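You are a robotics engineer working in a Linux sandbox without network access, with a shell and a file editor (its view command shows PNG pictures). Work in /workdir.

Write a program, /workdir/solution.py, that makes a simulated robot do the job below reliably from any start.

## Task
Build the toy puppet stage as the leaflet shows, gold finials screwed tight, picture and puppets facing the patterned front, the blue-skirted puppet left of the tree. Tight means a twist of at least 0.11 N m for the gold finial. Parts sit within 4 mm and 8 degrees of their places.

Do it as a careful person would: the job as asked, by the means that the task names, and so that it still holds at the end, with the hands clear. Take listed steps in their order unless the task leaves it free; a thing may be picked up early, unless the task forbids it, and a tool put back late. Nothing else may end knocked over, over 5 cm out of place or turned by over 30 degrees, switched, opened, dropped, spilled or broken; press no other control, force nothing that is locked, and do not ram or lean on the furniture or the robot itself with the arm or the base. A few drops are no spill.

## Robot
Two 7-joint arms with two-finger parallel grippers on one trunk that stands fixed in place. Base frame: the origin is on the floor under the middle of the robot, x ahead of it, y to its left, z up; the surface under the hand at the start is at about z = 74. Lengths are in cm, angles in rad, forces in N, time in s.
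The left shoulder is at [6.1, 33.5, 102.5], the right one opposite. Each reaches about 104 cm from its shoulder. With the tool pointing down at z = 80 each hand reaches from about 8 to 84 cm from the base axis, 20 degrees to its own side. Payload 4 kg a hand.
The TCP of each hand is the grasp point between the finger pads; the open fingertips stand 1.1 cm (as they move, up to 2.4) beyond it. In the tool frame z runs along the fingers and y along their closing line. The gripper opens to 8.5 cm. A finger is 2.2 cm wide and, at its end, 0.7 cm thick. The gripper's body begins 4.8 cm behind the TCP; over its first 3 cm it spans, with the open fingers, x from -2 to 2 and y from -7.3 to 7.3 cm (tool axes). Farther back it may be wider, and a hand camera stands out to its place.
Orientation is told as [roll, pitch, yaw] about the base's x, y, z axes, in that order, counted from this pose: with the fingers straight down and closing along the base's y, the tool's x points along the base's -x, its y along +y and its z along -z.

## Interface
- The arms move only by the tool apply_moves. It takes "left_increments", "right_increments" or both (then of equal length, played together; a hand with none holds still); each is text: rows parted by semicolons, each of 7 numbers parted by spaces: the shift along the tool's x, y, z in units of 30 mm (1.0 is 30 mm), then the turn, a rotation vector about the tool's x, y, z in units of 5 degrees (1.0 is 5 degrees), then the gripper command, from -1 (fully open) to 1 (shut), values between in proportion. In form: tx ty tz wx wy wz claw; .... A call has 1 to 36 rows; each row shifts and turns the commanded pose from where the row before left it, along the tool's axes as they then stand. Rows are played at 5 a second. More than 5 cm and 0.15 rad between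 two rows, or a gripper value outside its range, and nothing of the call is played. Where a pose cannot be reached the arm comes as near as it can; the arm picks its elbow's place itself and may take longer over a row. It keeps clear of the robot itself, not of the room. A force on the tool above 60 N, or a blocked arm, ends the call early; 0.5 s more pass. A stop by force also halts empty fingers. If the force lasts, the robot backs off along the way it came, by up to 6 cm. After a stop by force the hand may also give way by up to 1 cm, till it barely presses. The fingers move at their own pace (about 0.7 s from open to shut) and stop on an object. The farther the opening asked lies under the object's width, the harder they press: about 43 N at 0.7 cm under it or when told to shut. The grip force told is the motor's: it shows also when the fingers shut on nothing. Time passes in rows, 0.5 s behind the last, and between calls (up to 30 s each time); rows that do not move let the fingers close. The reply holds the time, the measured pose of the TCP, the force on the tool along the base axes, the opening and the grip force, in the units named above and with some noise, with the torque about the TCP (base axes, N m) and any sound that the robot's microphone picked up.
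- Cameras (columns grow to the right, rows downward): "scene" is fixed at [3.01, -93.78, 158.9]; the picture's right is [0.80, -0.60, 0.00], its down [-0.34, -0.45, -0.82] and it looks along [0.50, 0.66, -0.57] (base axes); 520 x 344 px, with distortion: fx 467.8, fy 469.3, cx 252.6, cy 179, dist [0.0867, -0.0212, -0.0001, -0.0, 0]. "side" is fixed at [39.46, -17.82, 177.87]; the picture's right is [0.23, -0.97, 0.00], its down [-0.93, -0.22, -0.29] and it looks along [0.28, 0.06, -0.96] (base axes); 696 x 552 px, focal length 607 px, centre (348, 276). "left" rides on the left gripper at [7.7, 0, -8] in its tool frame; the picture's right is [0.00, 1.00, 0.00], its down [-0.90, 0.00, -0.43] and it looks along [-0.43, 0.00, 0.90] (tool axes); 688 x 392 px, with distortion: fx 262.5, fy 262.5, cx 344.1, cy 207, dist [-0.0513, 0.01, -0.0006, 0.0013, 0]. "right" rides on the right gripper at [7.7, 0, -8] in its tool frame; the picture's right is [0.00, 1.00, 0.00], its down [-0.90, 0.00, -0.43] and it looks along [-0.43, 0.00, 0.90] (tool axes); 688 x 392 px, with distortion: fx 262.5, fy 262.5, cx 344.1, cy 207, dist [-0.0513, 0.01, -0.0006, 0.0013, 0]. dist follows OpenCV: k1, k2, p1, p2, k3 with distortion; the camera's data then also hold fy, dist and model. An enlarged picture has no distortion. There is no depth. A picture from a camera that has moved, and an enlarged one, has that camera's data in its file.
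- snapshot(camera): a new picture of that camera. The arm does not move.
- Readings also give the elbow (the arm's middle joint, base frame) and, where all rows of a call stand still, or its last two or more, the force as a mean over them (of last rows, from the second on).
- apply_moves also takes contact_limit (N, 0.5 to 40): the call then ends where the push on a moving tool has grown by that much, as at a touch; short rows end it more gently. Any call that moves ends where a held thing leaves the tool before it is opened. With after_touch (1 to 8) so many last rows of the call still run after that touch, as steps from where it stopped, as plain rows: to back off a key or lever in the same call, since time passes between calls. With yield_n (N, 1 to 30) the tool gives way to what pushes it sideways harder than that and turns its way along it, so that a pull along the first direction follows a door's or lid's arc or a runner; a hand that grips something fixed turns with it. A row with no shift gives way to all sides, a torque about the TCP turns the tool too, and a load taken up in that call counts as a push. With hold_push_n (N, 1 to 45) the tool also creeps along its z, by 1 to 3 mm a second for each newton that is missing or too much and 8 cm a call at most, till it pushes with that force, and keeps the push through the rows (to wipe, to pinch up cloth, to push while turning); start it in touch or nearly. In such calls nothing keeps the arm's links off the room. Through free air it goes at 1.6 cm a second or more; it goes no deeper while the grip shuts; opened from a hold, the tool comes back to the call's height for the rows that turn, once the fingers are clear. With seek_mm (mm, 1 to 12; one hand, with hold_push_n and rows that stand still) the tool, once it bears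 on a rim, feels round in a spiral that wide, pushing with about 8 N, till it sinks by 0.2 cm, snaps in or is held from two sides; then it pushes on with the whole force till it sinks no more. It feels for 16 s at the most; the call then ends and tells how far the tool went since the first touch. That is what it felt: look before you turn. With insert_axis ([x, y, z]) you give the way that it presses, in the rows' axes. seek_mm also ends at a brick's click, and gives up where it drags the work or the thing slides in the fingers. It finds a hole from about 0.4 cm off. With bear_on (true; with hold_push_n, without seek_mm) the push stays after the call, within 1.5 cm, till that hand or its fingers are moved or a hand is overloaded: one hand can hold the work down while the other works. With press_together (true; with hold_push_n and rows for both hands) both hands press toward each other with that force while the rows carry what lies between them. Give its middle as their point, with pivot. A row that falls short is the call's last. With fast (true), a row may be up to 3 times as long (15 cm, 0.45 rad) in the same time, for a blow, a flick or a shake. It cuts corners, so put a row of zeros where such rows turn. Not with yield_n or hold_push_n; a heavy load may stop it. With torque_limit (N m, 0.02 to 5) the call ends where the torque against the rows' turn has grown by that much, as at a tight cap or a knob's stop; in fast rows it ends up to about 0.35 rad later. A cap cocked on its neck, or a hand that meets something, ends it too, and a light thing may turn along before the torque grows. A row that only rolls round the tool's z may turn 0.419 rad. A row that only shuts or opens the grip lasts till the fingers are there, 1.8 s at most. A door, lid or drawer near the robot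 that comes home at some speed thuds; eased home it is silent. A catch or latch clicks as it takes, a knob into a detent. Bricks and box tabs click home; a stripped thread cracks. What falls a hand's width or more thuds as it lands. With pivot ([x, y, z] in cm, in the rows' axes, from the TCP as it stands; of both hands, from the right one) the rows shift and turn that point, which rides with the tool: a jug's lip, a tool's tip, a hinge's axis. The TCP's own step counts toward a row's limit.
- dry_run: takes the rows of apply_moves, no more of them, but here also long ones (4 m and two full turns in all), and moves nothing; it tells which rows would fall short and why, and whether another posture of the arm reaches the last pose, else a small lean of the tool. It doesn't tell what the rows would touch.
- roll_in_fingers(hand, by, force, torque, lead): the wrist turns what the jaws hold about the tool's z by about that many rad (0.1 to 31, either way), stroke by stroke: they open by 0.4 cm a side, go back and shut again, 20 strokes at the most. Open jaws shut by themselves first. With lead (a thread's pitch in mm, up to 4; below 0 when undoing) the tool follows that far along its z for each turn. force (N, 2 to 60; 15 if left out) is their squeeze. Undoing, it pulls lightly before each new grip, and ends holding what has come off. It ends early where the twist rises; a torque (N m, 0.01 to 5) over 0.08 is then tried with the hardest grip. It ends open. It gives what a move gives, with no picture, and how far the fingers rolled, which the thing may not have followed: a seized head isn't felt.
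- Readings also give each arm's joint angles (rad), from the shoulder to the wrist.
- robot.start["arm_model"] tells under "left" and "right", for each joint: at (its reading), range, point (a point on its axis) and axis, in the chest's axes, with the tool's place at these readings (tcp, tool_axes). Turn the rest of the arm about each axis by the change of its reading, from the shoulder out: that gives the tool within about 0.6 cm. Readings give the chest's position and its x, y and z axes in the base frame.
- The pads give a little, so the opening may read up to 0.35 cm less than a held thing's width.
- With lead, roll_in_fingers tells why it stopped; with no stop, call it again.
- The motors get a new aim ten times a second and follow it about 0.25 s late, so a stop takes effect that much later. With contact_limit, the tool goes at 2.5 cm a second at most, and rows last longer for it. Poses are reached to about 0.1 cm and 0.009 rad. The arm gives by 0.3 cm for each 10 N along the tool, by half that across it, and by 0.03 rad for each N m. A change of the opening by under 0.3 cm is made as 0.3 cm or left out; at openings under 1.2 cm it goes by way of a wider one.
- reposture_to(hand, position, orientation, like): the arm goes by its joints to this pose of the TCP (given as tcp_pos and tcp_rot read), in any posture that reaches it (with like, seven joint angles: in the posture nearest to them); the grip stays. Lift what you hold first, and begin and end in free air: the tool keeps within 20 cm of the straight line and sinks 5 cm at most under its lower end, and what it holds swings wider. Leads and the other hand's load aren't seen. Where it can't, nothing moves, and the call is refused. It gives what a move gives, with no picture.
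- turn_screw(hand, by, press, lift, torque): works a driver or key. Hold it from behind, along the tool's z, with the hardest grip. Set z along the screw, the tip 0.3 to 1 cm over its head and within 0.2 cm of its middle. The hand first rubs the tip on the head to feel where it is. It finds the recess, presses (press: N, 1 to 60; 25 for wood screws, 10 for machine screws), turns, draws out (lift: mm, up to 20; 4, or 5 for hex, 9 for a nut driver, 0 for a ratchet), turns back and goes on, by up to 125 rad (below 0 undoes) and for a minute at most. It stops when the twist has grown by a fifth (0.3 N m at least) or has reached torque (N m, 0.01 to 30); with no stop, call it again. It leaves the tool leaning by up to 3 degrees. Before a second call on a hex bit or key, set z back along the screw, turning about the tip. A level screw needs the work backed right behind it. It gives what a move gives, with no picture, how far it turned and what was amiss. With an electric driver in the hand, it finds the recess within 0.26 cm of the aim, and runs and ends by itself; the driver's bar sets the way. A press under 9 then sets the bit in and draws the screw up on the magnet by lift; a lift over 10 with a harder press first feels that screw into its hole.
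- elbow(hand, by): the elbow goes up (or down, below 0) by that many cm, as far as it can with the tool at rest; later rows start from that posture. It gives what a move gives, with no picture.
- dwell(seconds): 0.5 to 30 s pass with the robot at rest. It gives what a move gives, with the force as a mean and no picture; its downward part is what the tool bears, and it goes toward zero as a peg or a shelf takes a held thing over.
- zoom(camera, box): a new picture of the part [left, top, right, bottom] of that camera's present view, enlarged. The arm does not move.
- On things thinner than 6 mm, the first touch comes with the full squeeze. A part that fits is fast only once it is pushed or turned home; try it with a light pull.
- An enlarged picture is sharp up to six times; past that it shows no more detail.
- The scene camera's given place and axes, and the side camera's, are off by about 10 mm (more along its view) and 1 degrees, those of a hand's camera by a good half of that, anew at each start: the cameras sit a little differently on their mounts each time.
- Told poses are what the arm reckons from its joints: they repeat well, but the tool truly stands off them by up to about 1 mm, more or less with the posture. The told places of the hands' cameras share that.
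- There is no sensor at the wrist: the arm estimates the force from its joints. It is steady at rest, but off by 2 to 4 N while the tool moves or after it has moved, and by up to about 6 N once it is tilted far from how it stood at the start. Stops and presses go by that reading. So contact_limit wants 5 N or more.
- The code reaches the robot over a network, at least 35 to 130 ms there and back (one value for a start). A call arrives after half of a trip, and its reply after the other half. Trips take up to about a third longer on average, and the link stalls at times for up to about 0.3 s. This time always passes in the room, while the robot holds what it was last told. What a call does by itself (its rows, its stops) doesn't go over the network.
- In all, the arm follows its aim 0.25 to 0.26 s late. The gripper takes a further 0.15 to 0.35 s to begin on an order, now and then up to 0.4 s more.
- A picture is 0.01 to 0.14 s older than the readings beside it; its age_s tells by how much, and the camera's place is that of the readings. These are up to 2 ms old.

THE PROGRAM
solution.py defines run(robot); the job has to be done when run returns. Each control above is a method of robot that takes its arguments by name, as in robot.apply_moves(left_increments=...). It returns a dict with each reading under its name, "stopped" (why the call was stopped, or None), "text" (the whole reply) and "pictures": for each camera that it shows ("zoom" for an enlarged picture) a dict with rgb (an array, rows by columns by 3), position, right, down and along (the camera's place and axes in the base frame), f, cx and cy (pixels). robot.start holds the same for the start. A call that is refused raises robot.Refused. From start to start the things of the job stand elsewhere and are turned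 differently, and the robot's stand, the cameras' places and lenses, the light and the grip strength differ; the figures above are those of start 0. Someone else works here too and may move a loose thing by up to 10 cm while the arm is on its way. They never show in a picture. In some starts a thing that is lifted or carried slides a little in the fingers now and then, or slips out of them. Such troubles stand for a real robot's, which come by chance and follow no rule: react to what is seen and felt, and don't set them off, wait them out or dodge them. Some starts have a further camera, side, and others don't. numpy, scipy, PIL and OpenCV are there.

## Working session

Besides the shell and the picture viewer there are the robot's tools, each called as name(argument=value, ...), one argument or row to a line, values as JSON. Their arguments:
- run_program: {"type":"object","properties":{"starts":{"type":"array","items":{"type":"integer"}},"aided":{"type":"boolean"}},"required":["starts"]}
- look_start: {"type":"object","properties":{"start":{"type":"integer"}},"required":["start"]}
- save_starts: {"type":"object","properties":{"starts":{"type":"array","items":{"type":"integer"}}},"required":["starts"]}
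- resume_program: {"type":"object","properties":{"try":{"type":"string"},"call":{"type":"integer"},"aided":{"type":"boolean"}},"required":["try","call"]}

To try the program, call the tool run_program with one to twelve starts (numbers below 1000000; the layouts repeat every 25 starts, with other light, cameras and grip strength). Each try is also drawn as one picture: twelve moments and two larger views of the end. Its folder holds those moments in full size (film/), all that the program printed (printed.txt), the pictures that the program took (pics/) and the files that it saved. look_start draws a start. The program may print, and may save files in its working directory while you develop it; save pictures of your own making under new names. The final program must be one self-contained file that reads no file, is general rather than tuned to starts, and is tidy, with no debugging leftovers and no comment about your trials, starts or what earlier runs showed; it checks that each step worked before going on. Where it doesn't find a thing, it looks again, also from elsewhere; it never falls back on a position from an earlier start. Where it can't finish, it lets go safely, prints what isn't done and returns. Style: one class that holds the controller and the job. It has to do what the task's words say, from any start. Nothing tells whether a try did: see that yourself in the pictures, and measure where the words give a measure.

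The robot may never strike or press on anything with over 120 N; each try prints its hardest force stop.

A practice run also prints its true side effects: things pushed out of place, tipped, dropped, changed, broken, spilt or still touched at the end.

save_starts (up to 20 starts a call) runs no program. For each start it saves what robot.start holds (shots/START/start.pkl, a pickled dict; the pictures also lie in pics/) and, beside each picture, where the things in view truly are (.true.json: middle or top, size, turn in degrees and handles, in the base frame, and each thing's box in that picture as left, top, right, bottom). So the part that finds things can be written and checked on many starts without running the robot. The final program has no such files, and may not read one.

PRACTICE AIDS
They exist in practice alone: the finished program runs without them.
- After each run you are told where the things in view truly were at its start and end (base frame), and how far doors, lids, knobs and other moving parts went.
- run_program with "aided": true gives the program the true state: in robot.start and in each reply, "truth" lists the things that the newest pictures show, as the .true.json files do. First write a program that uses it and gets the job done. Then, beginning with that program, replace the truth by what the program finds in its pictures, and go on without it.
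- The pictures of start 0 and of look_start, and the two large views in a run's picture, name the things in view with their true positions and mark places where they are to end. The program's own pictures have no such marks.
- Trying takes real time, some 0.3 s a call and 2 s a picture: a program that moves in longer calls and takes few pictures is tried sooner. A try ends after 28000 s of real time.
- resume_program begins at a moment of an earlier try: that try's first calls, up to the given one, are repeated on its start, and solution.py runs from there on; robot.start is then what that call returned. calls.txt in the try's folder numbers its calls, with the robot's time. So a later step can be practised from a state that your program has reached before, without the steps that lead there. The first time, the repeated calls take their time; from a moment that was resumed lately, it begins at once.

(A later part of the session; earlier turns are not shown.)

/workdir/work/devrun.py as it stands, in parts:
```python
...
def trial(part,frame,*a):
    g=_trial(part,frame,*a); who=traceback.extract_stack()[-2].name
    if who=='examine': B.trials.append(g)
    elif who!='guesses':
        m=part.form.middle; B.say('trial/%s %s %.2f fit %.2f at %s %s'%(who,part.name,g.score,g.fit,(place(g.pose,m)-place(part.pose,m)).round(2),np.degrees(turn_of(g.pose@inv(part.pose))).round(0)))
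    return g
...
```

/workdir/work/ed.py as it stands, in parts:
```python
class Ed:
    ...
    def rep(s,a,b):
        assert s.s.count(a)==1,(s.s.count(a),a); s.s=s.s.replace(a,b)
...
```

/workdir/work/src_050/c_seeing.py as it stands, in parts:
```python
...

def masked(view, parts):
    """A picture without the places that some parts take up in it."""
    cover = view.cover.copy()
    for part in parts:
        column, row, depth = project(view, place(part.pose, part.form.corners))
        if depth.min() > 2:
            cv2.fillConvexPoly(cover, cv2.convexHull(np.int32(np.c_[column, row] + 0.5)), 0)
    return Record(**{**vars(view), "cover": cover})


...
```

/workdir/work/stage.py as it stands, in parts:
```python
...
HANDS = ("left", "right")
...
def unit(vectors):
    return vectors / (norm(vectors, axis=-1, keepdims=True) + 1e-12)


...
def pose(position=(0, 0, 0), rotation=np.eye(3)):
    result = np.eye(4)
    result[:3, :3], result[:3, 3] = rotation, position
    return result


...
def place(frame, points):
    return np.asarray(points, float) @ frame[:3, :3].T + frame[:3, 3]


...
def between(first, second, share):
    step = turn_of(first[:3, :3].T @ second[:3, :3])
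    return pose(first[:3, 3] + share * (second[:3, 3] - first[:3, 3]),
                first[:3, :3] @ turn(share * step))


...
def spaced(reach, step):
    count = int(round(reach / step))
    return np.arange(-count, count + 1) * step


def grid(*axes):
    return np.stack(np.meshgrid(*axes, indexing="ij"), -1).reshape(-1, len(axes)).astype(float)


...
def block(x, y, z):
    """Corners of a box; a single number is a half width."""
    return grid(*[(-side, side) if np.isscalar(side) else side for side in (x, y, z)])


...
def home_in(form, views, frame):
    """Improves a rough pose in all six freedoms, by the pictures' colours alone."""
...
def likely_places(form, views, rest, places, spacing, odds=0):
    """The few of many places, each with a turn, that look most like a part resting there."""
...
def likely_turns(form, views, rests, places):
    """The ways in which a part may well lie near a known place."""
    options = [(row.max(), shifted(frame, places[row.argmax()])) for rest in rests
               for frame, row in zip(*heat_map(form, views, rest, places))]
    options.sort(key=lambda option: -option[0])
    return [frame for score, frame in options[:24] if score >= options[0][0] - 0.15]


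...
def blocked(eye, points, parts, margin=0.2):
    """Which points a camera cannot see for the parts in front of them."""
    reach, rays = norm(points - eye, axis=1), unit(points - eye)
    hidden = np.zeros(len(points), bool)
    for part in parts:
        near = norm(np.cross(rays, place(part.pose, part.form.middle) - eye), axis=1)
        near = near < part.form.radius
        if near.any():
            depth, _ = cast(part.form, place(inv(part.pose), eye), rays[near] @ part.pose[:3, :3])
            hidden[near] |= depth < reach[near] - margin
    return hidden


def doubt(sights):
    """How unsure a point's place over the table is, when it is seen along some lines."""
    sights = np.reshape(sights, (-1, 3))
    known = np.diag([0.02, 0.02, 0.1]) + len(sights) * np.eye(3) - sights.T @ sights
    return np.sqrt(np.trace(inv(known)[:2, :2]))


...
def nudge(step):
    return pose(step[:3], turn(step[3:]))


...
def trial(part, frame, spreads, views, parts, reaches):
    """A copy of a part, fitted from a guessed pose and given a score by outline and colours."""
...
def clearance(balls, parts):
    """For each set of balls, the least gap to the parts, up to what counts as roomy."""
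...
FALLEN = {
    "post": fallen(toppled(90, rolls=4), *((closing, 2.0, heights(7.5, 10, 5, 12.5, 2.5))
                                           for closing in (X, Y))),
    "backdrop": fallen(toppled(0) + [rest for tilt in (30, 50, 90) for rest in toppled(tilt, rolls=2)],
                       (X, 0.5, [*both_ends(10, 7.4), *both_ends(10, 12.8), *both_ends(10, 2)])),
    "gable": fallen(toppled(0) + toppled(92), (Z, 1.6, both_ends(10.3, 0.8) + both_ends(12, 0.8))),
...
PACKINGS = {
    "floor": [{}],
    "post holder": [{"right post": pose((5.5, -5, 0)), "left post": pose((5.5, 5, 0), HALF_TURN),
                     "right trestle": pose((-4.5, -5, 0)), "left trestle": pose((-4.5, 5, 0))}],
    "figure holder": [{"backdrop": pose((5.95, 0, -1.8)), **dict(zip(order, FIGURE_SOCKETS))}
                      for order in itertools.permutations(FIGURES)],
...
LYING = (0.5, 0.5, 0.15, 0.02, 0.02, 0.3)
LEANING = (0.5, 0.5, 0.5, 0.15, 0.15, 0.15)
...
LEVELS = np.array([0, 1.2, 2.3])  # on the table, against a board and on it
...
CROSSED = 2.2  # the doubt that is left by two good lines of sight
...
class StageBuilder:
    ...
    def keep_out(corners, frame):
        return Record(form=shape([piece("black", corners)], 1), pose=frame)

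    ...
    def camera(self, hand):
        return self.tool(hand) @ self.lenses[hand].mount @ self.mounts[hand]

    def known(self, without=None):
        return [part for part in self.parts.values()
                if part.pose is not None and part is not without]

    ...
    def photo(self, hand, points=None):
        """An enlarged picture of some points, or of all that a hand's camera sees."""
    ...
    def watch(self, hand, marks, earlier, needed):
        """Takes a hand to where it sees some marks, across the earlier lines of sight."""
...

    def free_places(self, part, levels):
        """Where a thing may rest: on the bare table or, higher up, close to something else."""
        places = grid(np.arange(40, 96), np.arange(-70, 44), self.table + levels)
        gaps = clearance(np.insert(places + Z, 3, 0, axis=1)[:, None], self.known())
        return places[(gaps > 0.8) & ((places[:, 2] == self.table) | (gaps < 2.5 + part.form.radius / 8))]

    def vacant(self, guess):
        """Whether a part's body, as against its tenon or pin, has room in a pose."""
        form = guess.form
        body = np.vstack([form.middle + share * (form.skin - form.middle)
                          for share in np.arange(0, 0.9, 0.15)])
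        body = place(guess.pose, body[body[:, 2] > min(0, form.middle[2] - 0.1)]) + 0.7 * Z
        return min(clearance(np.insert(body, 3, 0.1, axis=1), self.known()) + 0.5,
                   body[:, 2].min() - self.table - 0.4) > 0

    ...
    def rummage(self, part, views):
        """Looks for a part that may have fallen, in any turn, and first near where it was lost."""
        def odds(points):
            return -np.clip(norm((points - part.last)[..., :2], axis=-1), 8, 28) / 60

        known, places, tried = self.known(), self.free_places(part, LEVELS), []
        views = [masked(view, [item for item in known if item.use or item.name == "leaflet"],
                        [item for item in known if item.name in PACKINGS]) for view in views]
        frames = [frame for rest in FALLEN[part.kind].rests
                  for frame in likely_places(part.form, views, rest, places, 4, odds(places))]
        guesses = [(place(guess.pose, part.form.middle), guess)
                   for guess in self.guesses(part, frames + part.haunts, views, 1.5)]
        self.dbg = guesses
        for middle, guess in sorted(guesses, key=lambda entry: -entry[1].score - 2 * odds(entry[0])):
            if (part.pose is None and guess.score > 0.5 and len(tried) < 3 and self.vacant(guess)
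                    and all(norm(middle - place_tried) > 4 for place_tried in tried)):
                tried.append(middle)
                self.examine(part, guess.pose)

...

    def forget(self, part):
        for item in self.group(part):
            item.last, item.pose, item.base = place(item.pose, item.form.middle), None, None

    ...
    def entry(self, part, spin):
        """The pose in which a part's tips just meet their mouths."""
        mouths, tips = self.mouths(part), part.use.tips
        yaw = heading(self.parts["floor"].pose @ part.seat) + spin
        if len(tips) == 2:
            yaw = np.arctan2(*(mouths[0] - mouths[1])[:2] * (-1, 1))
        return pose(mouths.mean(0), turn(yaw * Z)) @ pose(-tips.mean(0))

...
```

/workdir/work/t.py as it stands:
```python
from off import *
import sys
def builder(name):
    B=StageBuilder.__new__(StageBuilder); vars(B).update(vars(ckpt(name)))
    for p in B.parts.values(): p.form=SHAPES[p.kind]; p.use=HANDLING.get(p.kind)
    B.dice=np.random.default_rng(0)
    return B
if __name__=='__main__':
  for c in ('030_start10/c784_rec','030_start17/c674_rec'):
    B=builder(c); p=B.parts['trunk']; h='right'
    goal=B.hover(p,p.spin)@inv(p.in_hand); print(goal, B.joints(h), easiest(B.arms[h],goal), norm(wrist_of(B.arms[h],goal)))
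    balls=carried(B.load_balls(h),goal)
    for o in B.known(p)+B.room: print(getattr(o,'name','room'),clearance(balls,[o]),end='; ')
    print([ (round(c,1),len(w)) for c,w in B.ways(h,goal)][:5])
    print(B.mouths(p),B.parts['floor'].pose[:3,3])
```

```bash
cd /workdir/work; sed -n 1,214p src/c_seeing.py
```

```text
# --------------------------------------------------------------------------------- seeing

def tones(colours):
    logs = np.log(colours + 0.06)
    return np.stack([logs[..., 0] - logs[..., 1], logs[..., 1] - logs[..., 2], logs.mean(-1)], -1)


def likeness(tone, colour):
    """From 0 to 1: how well tones suit a colour."""
    misfit = (((tone - TONE[colour]) / SPREAD[colour]) ** 2).sum(-1)
    return 1 / (1 + (misfit / 3.5) ** 3)


def camera_of(picture):
    axes = np.transpose([picture["right"], picture["down"], picture["along"]])
    return pose(picture["position"], Rotation.from_matrix(axes).as_matrix())


def project(view, points):
    """Column, row and depth of points in a picture."""
    local = (points - view.pose[:3, 3]) @ view.pose[:3, :3]
    depth = local[..., 2]
    scale = view.f / np.maximum(depth, 0.5)
    return local[..., 0] * scale + view.cx, local[..., 1] * scale + view.cy, depth


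def rays_of(view, columns, rows):
    local = np.c_[(columns - view.cx) / view.f, (rows - view.cy) / view.f, np.ones(len(rows))]
    return unit(local) @ view.pose[:3, :3].T


def pixels(view, points):
    """The pixels that points fall on, and whether the picture shows them past the robot."""
    column, row, depth = project(view, points)
    height, width = view.cover.shape
    inside = (column > 3) & (column < width - 4) & (row > 3) & (row < height - 4) & (depth > 2)
    row, column = (np.where(inside, value + 0.5, 0).astype(int) for value in (row, column))
    return row, column, inside & (view.cover[row, column] > depth)


def table_grey(view, rgb):
    """The bare table's colour, which all colours in that camera's pictures are taken against."""
    row, column, seen = pixels(view, grid(np.arange(52, 80), np.arange(-50, 35), [TABLE_Z]))
    colours = np.float64(rgb[row[seen], column[seen]])
    tint = np.ptp(np.log(colours + 10), axis=1)
    return np.median(colours[tint <= np.median(tint)], 0)


def ball_depth(eye, rays, balls):
    """How far rays go before they meet one of the robot's balls."""
    centres, radii = np.float32(balls[:, :3] - eye), np.float32(balls[:, 3] * 1.1 + 0.1)
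    span, middle = norm(centres, axis=1), unit(rays.mean(0))
    cone = np.arccos(np.clip((rays @ middle).min(), -1, 1))
    near = (span > radii + 1.2) & (np.arccos(np.clip(unit(centres) @ middle, -1, 1))
                                   < cone + 1.6 * radii / span)
    along = np.float32(rays) @ centres[near].T
    met = (along > 0) & (along ** 2 > (span ** 2 - radii ** 2)[near])
    return np.where(met, along, np.inf).min(1, initial=np.inf)


def robot_cover(view, balls, size):
    """The depth at which the robot's own links block each pixel."""
    rows, columns = (np.arange(2, side, 5) for side in size)
    rays = rays_of(view, *grid(rows, columns).T[::-1])
    depth = ball_depth(view.pose[:3, 3], rays, balls) * (rays @ view.pose[:3, 2])
    return cv2.resize(np.float32(depth.reshape(len(rows), -1)), size[::-1],
                      interpolation=cv2.INTER_NEAREST)


def colour_maps(view):
    if view.maps is None:
        tone = tones(cv2.GaussianBlur(view.image, (0, 0), 0.7))
        view.maps = np.array([likeness(tone, k) for k in range(len(COLOURS))], np.float16)
    return view.maps


def template(form, frame, view, level=None, count=160):
    """Points of a part's look from a camera: in its colours within, not in them just outside.

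    Whatever lies under the height `level` is taken as hidden in a socket.
    """
    eye = view.pose[:3, 3]
    ahead = unit(place(frame, form.middle) - eye)
    across = unit(np.cross(ahead, Z + 0.01 * X))
    lens = Record(pose=pose(eye, np.c_[across, np.cross(ahead, across), ahead]), cx=0, cy=0,
                  f=norm(place(frame, form.middle) - eye) / form.grain)
    column, row, _ = project(lens, place(frame, form.corners))
    axes = [np.arange(max(v.min(), -45) - 1.5, min(v.max(), 45) + 2) for v in (column, row)]
    size = [len(axis) for axis in axes]
    rays = rays_of(lens, *grid(*axes).T)
    depth, hit = cast(form, place(inv(frame), eye), rays @ frame[:3, :3])
    inside = np.isfinite(depth)
    depth[~inside] = 0
    if level is not None:
        inside &= eye[2] + rays[:, 2] * depth > level
    colour = np.where(inside, form.colour[hit] + 1, 0)
    near_colour, near_depth = (
        cv2.dilate((value * inside).astype(np.float32).reshape(size), np.ones((3, 3))).ravel()
        for value in (colour, depth))
    colour = np.where(inside, colour, near_colour).astype(int) - 1
    inner = inside & ~form.hole[hit]
    weight = np.where(inner, np.maximum(np.bincount(colour[inner], minlength=len(COLOURS)),
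                                        10)[colour] ** -0.4, 0)
    ring = ~inside & (colour >= 0)
    weight = weight / (weight.sum() + 1e-9) - 0.7 * ring / max(ring.sum(), 1)
    order = np.lexsort((np.random.default_rng(0).random(len(weight)), weight))
    total = np.cumsum(np.abs(weight[order]))
    picked = order[np.searchsorted(total, (np.arange(count) + 0.5) / count * total[-1])]
    points = eye + rays[picked] * np.where(inside, depth, near_depth)[picked, None]
    return Record(points=place(inv(frame), points), colour=colour[picked],
                  weight=np.sign(weight[picked]) * total[-1] / count)


def copies(frame, offsets):
    frames = np.repeat(frame[None], len(offsets), 0)
    frames[:, :3, 3] += offsets
    return frames


def agreement(views, templates, frames):
    """How well the pictures bear out each of several poses of a part: about 0 to 1."""
    score, shown = 0, 0
    for view, look in zip(views, templates):
        points = look.points @ frames[:, :3, :3].transpose(0, 2, 1) + frames[:, None, :3, 3]
        row, column, seen = pixels(view, points)
        score = score + (colour_maps(view)[look.colour, row, column] * seen) @ look.weight
        shown = shown + seen @ np.maximum(look.weight, 0)
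    return score / np.maximum(shown, 0.6)


def match(form, views, frames, shifts, axis, level=None):
    """The best pose among `frames` moved by `shifts`, refined by turning about `axis`."""
    def best_of(templates, trials):
        scores = agreement(views, templates, trials)
        return scores.max(), trials[scores.argmax()]

    def looks(frame):
        return [template(form, frame, view, level) for view in views]

    nearby = grid(spaced(2, 1), spaced(2, 1)) @ square_to(axis)
    found = sorted((best_of(looks(frame), copies(frame, shifts)) for frame in frames),
                   key=lambda entry: -entry[0])[:3]
    for k, (score, frame) in enumerate(found):
        for step in (0.7 * form.grain, 0.3 * form.grain):
            twists = spaced(2, 1) * step / form.radius * 1.5
            trials = [copies(about(place(frame, form.middle), twist * axis) @ frame,
                             nearby * step) for twist in twists]
            score, frame = best_of(looks(frame), np.vstack(trials))
        found[k] = score, frame
    return max(found, key=lambda entry: entry[0])


def home_in(form, views, frame):
    """Improves a rough pose in all six freedoms, by the pictures' colours alone."""
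    draws = np.random.default_rng(0).normal(size=(6, 300, 6)) * np.repeat([1, 1.5 / form.radius], 3)
    for steps in draws * np.geomspace(1, 0.2, 6)[:, None, None]:
        centred, looks = frame @ pose(form.middle), [template(form, frame, view) for view in views]
        trials = centred @ np.array([nudge(step) for step in steps]) @ pose(-form.middle)
        step = steps[np.argsort(-agreement(views, looks, trials))[:8]].mean(0)
        frame = centred @ nudge(step) @ pose(-form.middle)
    return frame


def heat_map(form, views, rest, places):
    """The turns of a resting part, and how well each suits the pictures at each of many places."""
    middle, count = places.mean(0), int(np.clip(10 * form.radius, 60, 160))
    frames, heat = [pose(rotation=turn(yaw * Z)) @ resting(form, rest) for yaw in form.yaws], []
    for frame in frames:
        looks = [template(form, shifted(frame, middle), view, None, count) for view in views]
        heat.append(agreement(views, looks, copies(frame, places)))
    return frames, np.array(heat)


def likely_places(form, views, rest, places, spacing, odds=0):
    """The few of many places, each with a turn, that look most like a part resting there."""
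    (frames, heat), peaks = heat_map(form, views, rest, places), []
    heat += odds
    for _ in range(3):
        k, best = np.unravel_index(heat.argmax(), heat.shape)
        peaks.append(shifted(frames[k], places[best]))
        heat[:, norm(places - places[best], axis=1) < spacing] = -9
    return peaks


def likely_turns(form, views, rests, places):
    """The ways in which a part may well lie near a known place."""
    options = [(row.max(), shifted(frame, places[row.argmax()])) for rest in rests
               for frame, row in zip(*heat_map(form, views, rest, places))]
    options.sort(key=lambda option: -option[0])
    return [frame for score, frame in options[:24] if score >= options[0][0] - 0.15]


def masked(view, hidden, boards):
    """A picture without the places that some things take up in it, and without some boards' edges.
    The table's colour counts for little in it, and so do the boards' colours where these lie."""
    cover, maps = view.cover.copy(), colour_maps(view).copy()
    maps[likeness(0, slice(None)) > 0.5] *= 0.3
    for part in hidden + boards:
        column, row, depth = project(view, place(part.pose, part.form.ends))
        ends = np.int32(np.dstack([column, row]) + 0.5)
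        hull = cv2.convexHull(ends.reshape(-1, 2))
        if depth.min() > 2 and part.name in PACKINGS:
            area = cv2.fillConvexPoly(np.zeros(cover.shape), hull, 1)
            maps *= 1 - 0.7 * area * maps[part.form.colour].max(0)
            cv2.polylines(cover, list(ends), False, 0, int(0.4 * view.f / depth.mean()) + 1)
        elif depth.min() > 2:
            cv2.fillConvexPoly(cover, hull, 0)
    return Record(**{**vars(view), "cover": cover, "maps": maps})


def blocked(eye, points, parts, margin=0.2):
    """Which points a camera cannot see for the parts in front of them."""
    reach, rays = norm(points - eye, axis=1), unit(points - eye)
    hidden = np.zeros(len(points), bool)
```

```bash
cd /workdir/work; cat > /tmp/e1.py <<'EOF'
import sys; sys.path.insert(0,'/workdir/work')
from ed import Ed
with Ed('src/c_seeing.py') as e:
    e.rep('''def masked(view, hidden, boards):
    """A picture without the places that some things take up in it, and without some boards' edges.
    The table's colour counts for little in it, and so do the boards' colours where these lie."""''',
'''def masked(view, parts):
    """A picture without the places that some things take up in it; of a board, only the edges go.
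    The table's colour counts for little in it, and so do the boards' colours where these lie."""''')
    e.rep("for part in hidden + boards:","for part in parts:")
with Ed('src/f_job.py') as e:
    e.between("    def free_places(self","    def vacant(self",'''    def free_places(self, part, levels):
        """Where a thing may rest: on the bare table or, higher up, close to something else."""
        places = grid(np.arange(40, 96), np.arange(-70, 44), self.table + levels)
        gaps = clearance(np.insert(places + Z, 3, 0, axis=1)[:, None], self.known())
        borne = (places[:, 2] == self.table) | (gaps < 2.5 + part.form.radius / 8)
        return places[(gaps > 0.8) & borne]

''')
    e.between("        known, places, tried = self.known()","    def forget(self",'''        places, tried = self.free_places(part, LEVELS), []
        views = [masked(view, self.known()) for view in views]
        frames = [frame for rest in FALLEN[part.kind].rests
                  for frame in likely_places(part.form, views, rest, places, 4, odds(places))]
        guesses = [(place(guess.pose, part.form.middle), guess)
                   for guess in self.guesses(part, frames + part.haunts, views, 1.5)]
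        for middle, guess in sorted(guesses, key=lambda entry: -entry[1].score - 2 * odds(entry[0])):
            if (part.pose is None and guess.score > 0.5 and len(tried) < 3 and self.vacant(guess)
                    and all(norm(middle - place_tried) > 4 for place_tried in tried)):
                tried.append(middle)
                self.examine(part, guess.pose)

    def close_views(self, part, frame):
        """Pictures of a place where a part may lie, from above and from two sides. Since it may
        be elsewhere, the hands stay as high over the whole table as that part could reach."""
        form, middle, sights = part.form, place(frame, part.form.middle), []
        round_it = middle + block(form.radius + 1, form.radius + 1, 2)
        hands = sorted((hand for hand in HANDS if not self.held[hand]),
                       key=lambda hand: norm(self.arms[hand].shoulder - middle))
        views = [self.photo(hand, round_it) for hand in hands]
        marks = middle + (place(frame, form.skin) - middle) * 0.7
        height = max(np.ptp(form.corners @ rest[2]) for rest in FALLEN[part.kind].rests)
        self.room.append(self.keep_out(block((42, 100), 70, (0, height)), pose(self.table * Z)))
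        try:
            for hand in hands[:1] * 2 + hands[1:]:
                if doubt(sights) > CROSSED and self.watch(hand, marks, sights, False):
                    views.append(self.photo(hand, round_it))
                    sights.append(unit(self.camera(hand)[:3, 3] - middle))
        finally:
            self.room.pop()
        return views

    def examine(self, part, frame):
        """Decides whether a fallen part lies near a pose, and which way up and round."""
        def fitted(start, spreads, reaches=(0.6, 0.3, 0.15)):
            guess = trial(part, start, (pose(place(start, form.middle)), spreads), views, others,
                          reaches)
            guess.vacant = self.vacant(guess)
            handicap = 0.02 * (spreads is LEANING) + 0.3 * (not guess.vacant)
            guess.merit = (guess.fit - 0.45 - handicap) * guess.seen
            return guess

        form, others, middle = part.form, self.known(), place(frame, part.form.middle)
        boards = [item for item in others if item.name in PACKINGS]
        views = [masked(view, boards) for view in self.close_views(part, frame)]
        places = middle * (1, 1, 0) + grid(spaced(2.5, 0.5), spaced(2.5, 0.5), self.table + LEVELS)
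        found = []
        for start in likely_turns(form, views, FALLEN[part.kind].rests, places) + [frame]:
            found += [fitted(start, LYING), fitted(home_in(form, views, start), LEANING)]
        for step in self.dice.normal(size=(80, 6)) * (self.dice.random((80, 6)) < 0.5):
            found.sort(key=lambda guess: -guess.merit)
            jolt = pose(form.middle) @ nudge(step * np.repeat([0.12 * form.radius, 0.15], 3))
            found.append(fitted(found[0].pose @ jolt @ pose(-form.middle), LEANING,
                                (0.1 * form.radius + 0.3, 0.6, 0.3, 0.15)))
        best = max(found, key=lambda guess: guess.merit)
        if best.fit > 0.5 and best.score > 0.8 and best.vacant:
            part.pose, part.fallen = best.pose, True

''')
EOF
python /tmp/e1.py; sed -i "s/if who=='examine': B.trials.append(g)/if who in('examine','fitted'): B.trials.append(g)/" devrun.py; sed -i 's/^        if not out or out\[0\]\[0\]!=.*$//' rum.py; sh mk.sh; awk 'length>104' stage.py; python -m pyflakes stage.py 2>/dev/null; cat exa.py; sed -n 1,80p mock.py
```

```text
"""offline cases of examine"""
from t import *
import re,stage
from rum import NAME
def cases(runs):
    for d in sorted(sum([glob.glob('/workdir/runs/%s_start*'%r) for r in runs],[])):
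        run=d.split('/')[-1]
        for f in sorted(glob.glob(d+'/views/e*.pkl')):
            n=int(os.path.basename(f)[1:-4]); c=glob.glob(d+'/c%03d_examine_*'%n)
            if not c: continue
            name=c[0].split('_examine_')[1][:-4].replace('_',' '); e=Record(**pickle.load(open(f,'rb')))
            kind=next(k for nm,k,*_ in STEPS if nm==name); m=place(e.frame,SHAPES[kind].middle)
            T=[t for t in e.truth or [] if t['name']==NAME[kind]]; t=min(T,key=lambda t:norm(t['centre']-m)) if T else None
            yield Record(run=run,n=n,c=run+'/'+os.path.basename(c[0])[:-4],name=name,e=e,t=t,d=norm(t['centre']-m) if t else 99)
def load(k):
    B=builder(k.c)
    for p in B.parts.values(): vars(p).setdefault('tried',np.empty((0,4,4))); vars(p).setdefault('last',np.zeros(3))
    V=[loadview(k.run,j) for j in k.e.views]; B.close_views=lambda *a:V
    return B,B.parts[k.name],V
def tilt(T): return np.degrees(np.arccos(np.clip(T[2,2],-1,1)))
def one(k):
    B,p,V=load(k); t=time.process_time(); G=[]; tr=stage.trial
    def trial(*a): G.append(tr(*a)); return G[-1]
    stage.trial=trial; B.examine(p,k.e.frame); stage.trial=tr
    err=lambda T:norm(place(T,p.form.middle)-k.t['centre']) if k.t else -1
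    G.sort(key=lambda g:-g.merit); D=[]
    for g in G:
        if all(np.dot(apart(g.pose,h.pose),(1,8))>1.5 for h in D): D.append(g)
    G=D
    print(k.run,k.n,'%-13s'%k.name,'d %.1f'%k.d,'tilt',k.t and k.t['tilt'],'was',k.e.pose is not None and '%.1f'%err(k.e.pose),'->',p.pose is not None and 'FOUND %.2f t%.0f'%(err(p.pose),tilt(p.pose)),'|',' | '.join('%.1f t%.0f %.2f/%.2f/%.0f%s'%(err(g.pose),tilt(g.pose),g.score,g.fit,g.seen,'' if B.vacant(g) else 'X') for g in G[:3]),'%.0fs'%(time.process_time()-t),flush=True)
if __name__=='__main__':
    K=[k for k in cases(sys.argv[1].split(',')) if k.d<float(sys.argv[2]) and (len(sys.argv)<5 or any(w in k.name for w in sys.argv[4].split(',')))]
    for k in K[int(sys.argv[3])::2]: one(k)
"""kinematic mock: checks planning on all layouts without pictures"""
import sys,time,copy,traceback
from off import *
import stage
class Fake:
    class Refused(Exception): pass
    def __init__(s,n):
        s.start=pickle.load(open('/workdir/shots/%d/start.pkl'%n,'rb')); st=s.start
        chest=pose(st['chest position'],np.transpose(st['chest axes']))
        s.arms={h:arm_of(st['arm_model'][h],chest) for h in HANDS}; s.q={h:np.array(st[h+'_joint angles']) for h in HANDS}
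        s.cmd={h:forward(s.arms[h],s.q[h])[0] for h in HANDS}; s.open={h:8.5 for h in HANDS}; s.t=0; s.width={h:0 for h in HANDS}; s.calls=0; s.worst=0; s.elbows=0; s.reps=0; s.wide={h:Record(**{**vars(a),'low':a.low-.1,'high':a.high+.1}) for h,a in s.arms.items()}
    def reply(s,stopped=None):
        r=dict(stopped=stopped,time=s.t,text='')
        for h in HANDS:
            T=forward(s.arms[h],s.q[h])[0]; r[h+'_tcp_pos']=T[:3,3]; r[h+'_tcp_rot']=Rotation.from_matrix(T[:3,:3]@TOOL_DOWN).as_euler('xyz'); r[h+'_joint angles']=s.q[h].copy(); r[h+'_opening']=s.open[h]; r[h+'_torque']=r[h+'_ft_force']=np.zeros(3)
        return r
    def elbow(s,hand,by):
        a=s.arms[hand]; q=s.q[hand]; s.t+=2; s.elbows+=1
        z0=forward(a,q)[1][3,2]
        for _ in range(200):
            if forward(a,q)[1][3,2]>z0+by: break
            T,P,A=forward(a,q); J=np.c_[np.cross(A,T[:3,3]-P),30*A].T; n=np.linalg.svd(J)[2][-1]*.02
            up=[forward(a,q+k*n)[1][3,2]-P[3,2] for k in(1,-1)]
            if max(up)<.002: break
            t=follow(a,q+n*(1 if up[0]>up[1] else -1),[s.cmd[hand]])
            if t is None or (np.minimum(t[-1]-a.low,a.high-t[-1])<.07).any(): break
            q=t[-1]
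        s.q[hand]=q; return s.reply()
    def reposture_to(s,hand,position,orientation,like):
        s.t+=15; s.reps+=1; s.q[hand]=np.array(like); s.cmd[hand]=forward(s.arms[hand],s.q[hand])[0]; return s.reply()
    def apply_moves(s,**kw):
        s.calls+=1
        for h in HANDS:
            if h+'_increments' not in kw: continue
            rows=[np.array(r.split(),float) for r in kw[h+'_increments'].split(';')]; assert len(rows)<=36
            for r in rows:
                assert norm(r[:3])*3<=5 and np.radians(norm(r[3:6])*5)<=(.419 if norm(r[3:5])<1e-4 else .15),r
                goal=s.cmd[h]@pose(r[:3]*3,turn(np.radians(r[3:6]*5))); tr=follow(s.wide[h],s.q[h],line(s.cmd[h],goal,.6,.025)+[goal])
                if tr is None: print('   !! falls short',h,s.q[h]); return s.reply()
                s.q[h]=tr[-1]; s.cmd[h]=goal; s.t+=max(.2,norm(r[:3])*3/2.5 if 'contact_limit' in kw else 0); s.worst=max(s.worst,strain(s.arms[h],s.q[h]))
                w=max((1-r[6])/2*8.5,s.width[h]); 
                if abs(w-s.open[h])>.3 and len(rows)==1: s.t+=.8
                s.open[h]=w
        s.t+=.65; return s.reply()
RANGES={'leaflet':((10,19),(-4,5),(-11,8)),'post holder':((-4.5,9),(26,35),(-36,36)),'figure holder':((-3,9),(-37.5,-28),(-24,24)),'gable':((-16,-9),(1,14),(-24,24)),'trunk':((-18,-14),(-28,-20),(-18,10)),'right finial':((-20,-4),(18,38),(-36,36)),'left finial':((-20,-2),(32,44),(-36,36))}
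def random_layout(T,rng):
    F=T['floor']; out={'floor':F}; P=[Record(form=SHAPES['floor'],pose=F)]
    for k,r in RANGES.items():
        form=SHAPES[k.split()[-1] if 'finial' in k else k]
        for _ in range(999):
            x,y,a=(rng.uniform(*v) for v in r); G=F@pose((x,y,0),turn(np.radians(a)*Z)); G[2,3]=T[k][2,3]
            if 'finial' in k and rng.random()<.3: G=shifted(G,turn(rng.uniform(0,7)*Z)@X*rng.uniform(3,10))
            Q=[Record(form=form,pose=G)]+[Record(form=SHAPES[n if n in SHAPES else n.split()[-1]],pose=G@S) for n,S in PACKINGS.get(k,[{}])[0].items()]
            sk=np.insert(np.vstack([place(q.pose,q.form.skin) for q in Q]),3,0,axis=1)
            if clearance(sk,P)>(1.5 if 'finial' in k else .3) and all(clearance(np.insert(place(p.pose,p.form.skin),3,0,axis=1),Q)>.3 for p in P): break
        out[k]=G; P+=Q
    return out
class Mock(StageBuilder):
    def __init__(s,n):
        super().__init__(Fake(n%25)); s.n=n; s.state=s.robot.reply(); s.bias={h:np.zeros(3) for h in HANDS}; s.pics=0; s.log=[]
        P=layout(n); by=lambda k:[p.pose for p in P if p.kind==k]; T={k:by(k)[0] for k in('floor','post holder','figure holder','gable','trunk')}
        T['right finial'],T['left finial']=by('finial'); rng=np.random.default_rng(n)
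        T['leaflet']=T['floor']@pose((rng.uniform(14,17),rng.uniform(-3,3),-2.4),turn(rng.uniform(-.15,.15)*Z)); s.T=T
        if n>=1000: s.T=random_layout(T,rng)
    def photo(s,hand,points=None): s.pics+=1; return Record(hand=hand,pose=s.camera(hand))
    def search(s,part,views):
        part.pose=s.T[part.name].copy(); part.fit=1
        if part.packings: part.packings=[dict(part.packings[0])]; s.tidy(part)
        return True
    def stroke(s,hand,part,sq,tools):
        super().stroke(hand,part,sq,tools); part.true=min(getattr(part,'true',0)+(len(tools)-1)*STROKE_STEP,THREAD+.7)
    def flutes(s,hand,part): return np.array([np.exp(1j*FLUTES*getattr(part,'true',0))])
    def confirm(s,*a): pass
    def choose_stroke(s,part,f):
        t=time.process_time(); r=super().choose_stroke(part,f); s.robot.width[r[0]]=2.5; s.log.append('      stroke %s n %d z %s %.1fs'%(r[0],len(r[2]),r[1].pose[:3,2].round(2),time.process_time()-t)); return r
    def spot(s,hand,part,*a): s.pics+=1
    def grasp(s,hand,part,grip,stance):
        s.robot.width[hand]=grip.width; super().grasp(hand,part,grip,stance)
    def choose_grip(s,part,anyhow):
        t=time.process_time(); p=super().choose_grip(part,anyhow)
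```

```bash
cd /workdir/work; export OMP_NUM_THREADS=1 OPENBLAS_NUM_THREADS=1; (timeout 400 python exa.py 039 4 0 finial > o1.txt 2>&1 &) ; timeout 400 python exa.py 039 4 1 finial > o2.txt 2>&1; sleep 20; cat o1.txt o2.txt
```

```text
039_start303 443 right finial  d 0.1 tilt 0 was 0.1 -> FOUND 0.12 t0 | 0.1 t0 1.69/0.83/35X | 0.1 t0 1.69/0.83/35X | 0.1 t0 1.69/0.83/35X 9s
039_start309 396 right finial  d 0.2 tilt 90 was 0.1 -> FOUND 0.08 t89 | 0.1 t89 1.66/0.82/35X | 0.1 t89 1.66/0.82/35X | 0.1 t89 1.65/0.82/35X 8s
039_start311 472 right finial  d 0.5 tilt 128 was 0.1 -> FOUND 0.07 t128 | 0.1 t128 1.71/0.84/35X | 0.1 t127 1.70/0.84/35X | 0.1 t127 1.70/0.84/35X 9s
039_start316 440 right finial  d 0.2 tilt 0 was 0.1 -> FOUND 0.10 t0 | 0.1 t0 1.66/0.81/35X | 0.1 t0 1.66/0.81/35X | 0.1 t0 1.66/0.81/35X 9s
039_start303 535 left finial   d 0.8 tilt 128 was 0.2 -> FOUND 0.16 t128 | 0.2 t128 1.62/0.81/34X | 0.2 t127 1.62/0.81/34X | 0.2 t126 1.64/0.80/34X 9s
039_start309 478 left finial   d 0.2 tilt 0 was 0.2 -> FOUND 0.16 t0 | 0.2 t0 1.67/0.83/34X | 0.2 t0 1.67/0.83/34X | 0.2 t0 1.67/0.83/34X 9s
039_start311 554 left finial   d 0.2 tilt 0 was 0.2 -> FOUND 0.16 t0 | 0.2 t0 1.66/0.83/26X | 0.2 t0 1.66/0.83/26X | 0.2 t0 1.66/0.83/26X 8s
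039_start316 524 left finial   d 0.8 tilt 180 was 0.2 -> FOUND 0.12 t180 | 0.1 t180 1.61/0.80/31X | 0.1 t180 1.62/0.80/31X | 0.1 t179 1.61/0.80/31X 8s
```

```bash
cd /workdir/work; cat why.py; cat nogrip.py; sed -n 80,140p mock.py; cat src/d_arm.py
```

```text
from mock import *
def upto(n,name):
    m=Mock(n); m.calibrate=lambda f:None; m.survey(); f=m.parts['floor']
    for nm,*_ in STEPS:
        p=m.parts[nm]
        if nm==name: return m,p
        if p.base: m.parts[p.base].packings[0].pop(nm)
        f.packings[0][nm]=p.seat; m.tidy(f); p.done=True
def why(B,part,grips=None,top=6):
    picks,places=B.pick_stances(part),B.place_stances(part); rows=[]
    for hand in HANDS:
      for g in grips or part.use.grips:
        r=B.ranked(hand,g,picks),B.ranked(hand,g,places)
        if r[0] and r[1]:
            out=[]; tot=9
            for sts,gap in((r[0],g.gap),(r[1],min(g.gap,SMALL_GAP))):
              best=(-9,'')
              for _,st in sts:
                arm,tools=B.arms[hand],np.array(st.frames)@g.pose
                far,near=B.approach(hand,tools[0],g.depth)
                J=[easiest(arm,t) is not None for t in(near,tools[0],tools[-1])]
                path=carried(hand_balls(g.width+2*gap),[far,*line(far,near,3),*line(near,tools[0],1)])
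                o={getattr(q,'name','room'):min(clearance(path,[q]).min(),clearance(carried(hand_balls(g.width),tools),[q]).min()) for q in B.known(part)+B.room}
                k=min(o,key=o.get)
                best=max(best,(o[k]-5*(not all(J)),'%s own %.2f %s %.2f'%(''.join('01'[j] for j in J),clearance(path,[Record(form=part.form,pose=st.frames[0])]).min(),k,o[k])))
              out.append(best[1]); tot=min(tot,best[0])
            rows.append((tot,'%s %.1f %s %s %s %s'%(hand,g.cost,g.pose[:3,3].round(1),g.pose[:3,2].round(2),g.pose[:3,0].round(1),out)))
    print(part.name,'at',part.pose[:3,3].round(1),np.degrees(heading(part.pose)).round(),len(rows),'in reach')
    for t,r in sorted(rows,reverse=True)[:top]: print('  ',r)
if __name__=='__main__':
    for a in sys.argv[1:]:
        n,name=a.split(':'); m,p=upto(int(n),name); why(m,p,top=4)
        F=m.parts['floor'].pose
        print('   ',' | '.join('%s %.1f %.1f %.0f'%(k,*(inv(F)@T)[:2,3],np.degrees(heading(inv(F)@T))) for k,T in m.T.items()))
from t import *
import re
def cases(runs):
    for d in sorted(sum([glob.glob('/workdir/runs/%s_start*'%r) for r in runs],[])):
        seen=set()
        if not os.path.exists(d+'/log.txt'): continue
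        for l in open(d+'/log.txt'):
            m=re.match(r'\s*(\d+) .*TROUBLE no grip suits the (.*?) (choose_grip<)?pick<',l)
            if m and m.group(2) not in seen:
                seen.add(m.group(2)); c=d.split('/')[-1]+'/c%03d_recover'%int(m.group(1))
                if glob.glob('/workdir/runs/'+c+'*'): yield c,m.group(2)
def load(c,name):
    B=builder(c)
    for p in B.parts.values():
        vars(p).setdefault('tried',np.empty((0,4,4)))
    return B,B.parts[name]
if __name__=='__main__':
    for c,name in cases(sys.argv[1:]):
        B,p=load(c,name); t=time.process_time(); r=B.choose_grip(p,True); F=inv(B.parts['floor'].pose)
        m=place(p.pose,p.form.middle); sk=np.insert(place(p.pose,p.form.skin),3,0,axis=1)
        near=sorted((round(float(clearance(sk,[q])),1),q.name) for q in B.known(p))[:3]
        print(c,name,m.round(1),'axes z',p.pose[2,:3].round(2),near,'->',r and (r.hand,r.passing,r.grip.gap,round(r.grip.cost,1)),'%.0fs'%(time.process_time()-t))
        t=time.process_time(); p=super().choose_grip(part,anyhow)
        if p is None: return p
        p.cost=p.grip.cost
        if not part.fallen and (anyhow or p.grip.gap<1): print('   NOTE',part.name,anyhow,p.passing,p.grip.gap)
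        T=s.entry(part,0)@p.grip.pose; T=inv(s.parts['floor'].pose)@T
        s.log.append('%-13s %-5s cost %4.1f at %s z %s cam %s  %.1fs'%(part.name,p.hand,p.cost,p.grip.pose[:3,3].round(1),T[:3,2].round(2),T[:3,0].round(1),time.process_time()-t)); return p
    def watch(s,hand,marks,earlier,needed):
        t=time.process_time(); t0=s.robot.t; ok=super().watch(hand,marks,earlier,needed); d=s.camera(hand)[:3,3]-marks.mean(0)
        s.log.append('      watch %s az %4.0f el %2.0f d %2.0f seen %.2f own %d  %.1fs cpu %.1f'%(hand,np.degrees(np.arctan2(d[1],d[0])),np.degrees(np.arcsin(d[2]/norm(d))),norm(d),s.visible(s.camera(hand)[:3,3],marks,s.robot_balls(OTHER[hand])),len(earlier),s.robot.t-t0,time.process_time()-t)+' %s doubt %.1f'%(ok,doubt([*earlier,unit(d)]))); return ok
    def check(s,hand,part,short=0):
        f=s.parts['floor']; f.packings[0][part.name]=shifted(part.seat,short*Z); s.tidy(f)
    def release(s,hand,*a):
        s.robot.width[hand]=0; super().release(hand,*a)
def nofit(freedoms,*a,**k):
    for g,_,_ in freedoms:
        for p in g: p.fit=1; p.seen=20
stage.fit=nofit; stage.trial=lambda p,f,*a:Record(pose=f,score=1.5,fit=.7); stage.match=lambda form,views,frames,*a,**k:(0,frames[len(frames)//2]); stage.template=lambda *a,**k:0; stage.agreement=lambda *a:[1]
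def note(*a):
    e=sys.exc_info()[1]
    if e is not None: print('   TROUBLE',e,'<'.join(f.name for f in traceback.extract_tb(e.__traceback__)[::-1][:6]))
stage.print=note
if __name__=='__main__':
    for n in eval(sys.argv[1]):
        t=time.process_time(); m=Mock(n); err=''
        try: m.build()
        except Exception as e: err=repr(e)+' '+'<'.join(f.name for f in traceback.extract_tb(e.__traceback__)[::-1])+(traceback.format_exc() if not isinstance(e,RuntimeError) else '')
        if len(sys.argv)>2: print('\n'.join(m.log))
        print(n,'sim %.0f s, calls %d pics %d cpu %.0f strain %.1f elbows %d reps %d'%(m.robot.t,m.robot.calls,m.pics,time.process_time()-t,m.robot.worst,m.robot.elbows,m.robot.reps),sum(p.done for p in m.parts.values()),err,m.log[-1] if err and m.log else '',flush=True)
# ---------------------------------------------------------------------------- arm and hand

WIDEST = 8.5
CAMERA_AT = (7.7, 0, -8)
ROOMY = 4.0


def fingertip(opening):
    """How far the fingertips stand beyond the TCP."""
    return np.sqrt(5.71 ** 2 - (opening / 2 - 0.49) ** 2) - 3.2


def hand_balls(opening):
    """The gripper, its camera and the wrist as balls (x, y, z, radius) in the tool frame."""
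    lean = np.arcsin((np.clip(opening, 0, WIDEST) / 2 - 0.49) / 5.71)
    swing = np.array([np.sin(lean), np.cos(lean)]) * 5.71
    shut = 0.72 - lean
    inner, outer = np.array([1.27, -7.66]), np.array([3.06, -8.3])
    knee = outer + 3.17 * np.array([np.cos(shut - 0.12), np.sin(shut - 0.12)])
    tip, face = fingertip(opening), opening / 2
    chains = [((face + 0.35, tip - 0.35), (face + 0.35, tip - 3.4), 6, (-0.75, 0, 0.75), 0.35),
              ((face + 0.85, tip - 1.3), (face + 0.95, tip - 4.2), 4, (-0.3, 0.3), 0.55),
              (outer + swing, knee, 6, (-0.65, 0.65), 0.72),
              (inner + swing + (0.6, 0), inner + swing + (1, 0), 1, (-0.65, 0.65), 0.72),
              (inner + 0.85 * swing + (0.15, 0), inner, 5, (-1.4, 0, 1.4), 0.55),
              ((knee + outer) / 2, outer, 2, (-0.65, 0.65), 0.8)]
    balls = [(x, side * y, z, radius) for start, end, count, across, radius in chains
             for y, z in np.linspace(start, end, count) for x in across for side in SIDES]
    balls += [(0, y, -6.9, 2.1) for y in (-1.6, 1.6)]
    balls += [(0, 0, z, 3.9) for z in (-11, -14, -17, -20)]
    balls += [(0, 0, z, 4.7) for z in (-24, -27.5, -31)]
    balls += [(x, y, -10.1, 2) for x in (-4.2, 5.5, 8.2) for y in (-0.8, 0.8)]
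    balls += [(5.9, y, -15.2, 2.1) for y in (-2.8, 0, 2.8)]
    return np.array(balls)


def arm_of(model, chest):
    """An arm's joints as twists in the base frame, with its shoulder and its links' lengths."""
    axes, points = unit(np.array(model["axis"])) @ chest[:3, :3].T, place(chest, model["point"])
    twists = np.zeros((7, 4, 4))
    twists[:, :3, :3], twists[:, :3, 3] = np.cross(np.eye(3), axes[:, None]), np.cross(points, axes)
    rotation = Rotation.from_matrix(np.transpose(model["tool_axes"])).as_matrix()
    low, high = np.transpose(model["range"])
    arm = Record(at=np.array(model["at"]), low=low, high=high, twists=twists,
                 squares=twists @ twists, tool=chest @ pose(model["tcp"], rotation),
                 lines=np.stack([np.c_[points, np.ones(7)], np.c_[axes, np.zeros(7)]], 2))
    tool, points, axes = forward(arm, np.zeros(7))
    arm.upper, arm.lower, arm.hand = np.diff(np.r_[points[[1, 3, 5], 2], tool[2, 3]])
    arm.shoulder, arm.reach = np.r_[points[0, :2], points[1, 2]], arm.upper + arm.lower - 0.5
    arm.signs, arm.stretched = np.sign(axes[range(7), [2, 1] * 3 + [2]]), tool[:3, :3]
    return arm


def forward(arm, joints):
    """The tool's pose, and a point and the direction of each joint's axis."""
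    angles = (joints - arm.at)[:, None, None]
    steps = np.eye(4) + np.sin(angles) * arm.twists + (1 - np.cos(angles)) * arm.squares
    frames = np.array(list(itertools.accumulate(steps, np.matmul)))
    lines = frames @ arm.lines
    return frames[-1] @ arm.tool, lines[:, :3, 0], lines[:, :3, 1]


def wrist_of(arm, tools):
    """From the shoulder to the wrist."""
    return tools[..., :3, 3] - arm.hand * tools[..., :3, 2] - arm.shoulder


def within_reach(arm, tool):
    """The pose, drawn level toward the shoulder if the arm is too short for it."""
    wrist = wrist_of(arm, tool)
    spare = np.sqrt(max((arm.reach - 0.1) ** 2 - wrist[2] ** 2, 0)) - norm(wrist[:2])
    return shifted(tool, min(spare, 0) * unit(wrist * (1, 1, 0)))


def leant_back(arm, tool):
    """The pose, tilted about the TCP toward the shoulder if the arm is too short for it."""
    pull = within_reach(arm, tool)[:3, 3] - tool[:3, 3]
    return within_reach(arm, about(tool[:3, 3], np.cross(pull, tool[:3, 2]) / arm.hand) @ tool)


def postures(arm, tool):
    """The joint angles that give a pose, with the elbow swung to various sides."""
    def angles(frames):
        return np.c_[np.arctan2(frames[:, 1, 2], frames[:, 0, 2]), np.arccos(frames[:, 2, 2]),
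                     np.arctan2(frames[:, 2, 1], -frames[:, 2, 0])]

    wrist = wrist_of(arm, tool)
    span, ahead = min(norm(wrist), arm.reach), unit(wrist)
    out = np.clip((arm.upper ** 2 - arm.lower ** 2 + span ** 2) / (2 * span), 0, arm.upper - 0.1)
    aside, swings = unit(np.cross(Z, ahead)), spaced(1.2, 0.15)[:, None]
    elbows = out * ahead + np.sqrt(arm.upper ** 2 - out ** 2) * (
        np.cos(swings) * np.cross(ahead, aside) + np.sin(swings) * aside)
    first, second = unit(elbows), unit(span * ahead - elbows)
    hinge = unit(np.cross(first, second))
    upper, lower = (np.stack([np.cross(hinge, link), hinge, link], 2) for link in (first, second))
    joints = np.c_[angles(upper), np.arccos((first * second).sum(1)),
                   angles(lower.transpose(0, 2, 1) @ tool[:3, :3] @ arm.stretched.T)]
    for first in (0, 4):
        flipped = joints.copy()
        flipped[:, first:first + 3] = joints[:, first:first + 3] * (1, -1, 1) + (np.pi, 0, np.pi)
        joints = np.vstack([joints, flipped])
    joints = (joints * arm.signs + np.pi) % (2 * np.pi) - np.pi
    return joints[((joints > arm.low + 0.12) & (joints < arm.high - 0.12)).all(1)]


def strain(arm, joints):
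    """A cost for postures near the joints' stops, twisted, or with the elbow swung out or back."""
    room = np.minimum(joints - arm.low, arm.high - joints)[..., [0, 1, 2, 4, 5, 6]]
    twisted = np.maximum(np.abs(joints[..., [0, 2, 4]]) - (1.4, 1.0, 1.3), 0)
    return ((10 * np.maximum(0.5 - room, 0) ** 2).sum(-1) + twisted ** 2 @ (2, 2, 0.3)
            + 2 * (np.sin(joints[..., 1]) * np.sin(joints[..., 2])) ** 2
            + 8 * np.maximum(0.4 - joints[..., 1], 0) ** 2)


def easiest(arm, tool):
    """The posture of least strain for a pose, or None."""
    options = postures(arm, tool)
    return options[strain(arm, options).argmin()] if len(options) else None


def follow(arm, joints, path):
    """The postures in which an arm follows a path with the least motion.

    None if a joint would come to its stop, or whirl round near a singular posture.
    """
    low = np.minimum(arm.low + 0.1, joints - 0.03)
    high = np.maximum(arm.high - 0.1, joints + 0.03)
    trail = []
    for goal in path:
        tool, points, axes = forward(arm, joints)
        error = np.r_[goal[:3, 3] - tool[:3, 3], 30 * turn_of(goal[:3, :3] @ tool[:3, :3].T)]
        slopes = np.c_[np.cross(axes, tool[:3, 3] - points), 30 * axes]
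        step = slopes @ np.linalg.solve(slopes.T @ slopes + 0.5 * np.eye(6), error)
        joints = joints + step
        joints[3] = max(joints[3], 0.15)
        if ((joints < low) | (joints > high)).any() or norm(error) > 8 or norm(step[::2]) > 0.3:
            return None
        trail.append(joints)
    return np.array(trail)


def link_balls(arm, joints):
    """The upper arm and the forearm as balls in the base frame."""
    points = forward(arm, joints)[1]
    return np.vstack([np.linspace([*arm.shoulder, 6], [*points[3], 7], 8),
                      np.linspace([*points[3], 6.5], [*points[5], 5.5], 7)[1:]])


def carried(balls, tools):
    """Balls of the tool frame at each of several poses of the tool."""
    tools = np.reshape(tools, (-1, 4, 4))
    centres = balls[:, :3] @ tools[:, :3, :3].transpose(0, 2, 1) + tools[:, None, :3, 3]
    return np.dstack([centres, np.tile(balls[:, 3], (len(tools), 1))])


def clearance(balls, parts):
    """For each set of balls, the least gap to the parts, up to what counts as roomy."""
    centres, radii = balls[..., :3].reshape(-1, 3), balls[..., 3].ravel()
    gaps = np.full(len(radii), ROOMY)
    for part in parts:
        local, form = place(inv(part.pose), centres), part.form
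        outside = np.maximum(form.low.min(0) - local, local - form.high.max(0)).max(1)
        near = outside - radii < gaps
        if near.any():
            gaps[near] = np.minimum(gaps[near], distance(form, local[near]) - radii[near])
    return gaps.reshape(balls.shape[:-1]).min(-1)


def ball_gap(balls, others):
    """For each set of balls, the least gap to some other balls."""
    spans = (balls[..., :3] ** 2).sum(-1)[..., None] + (others[:, :3] ** 2).sum(1)
    spans = np.sqrt(np.maximum(spans - 2 * balls[..., :3] @ others[:, :3].T, 0))
    return (spans - balls[..., 3:] - others[:, 3]).min((-1, -2))


def paced(path, gaps, longest):
    """One pose a row along a path, slowly at its ends and where things are near."""
    lengths, angles = apart(path[:-1], path[1:])
    swept = lengths + 12 * angles
    from_end = np.minimum(np.cumsum(swept), np.cumsum(swept[::-1])[::-1])
    stride = np.minimum(1.2 + 1.1 * np.maximum(gaps[1:], 0), 0.8 + 0.6 * from_end)
    rows = np.max([swept / stride, lengths / longest, angles / 0.14], 0)
    clock = np.r_[0, np.cumsum(rows + 1e-6)]
    marks = np.interp(np.linspace(0, clock[-1], int(clock[-1]) + 2)[1:], clock, range(len(path)))
    starts = np.minimum(marks.astype(int), len(path) - 2)
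    return [between(path[k], path[k + 1], mark - k) for k, mark in zip(starts, marks)]
```

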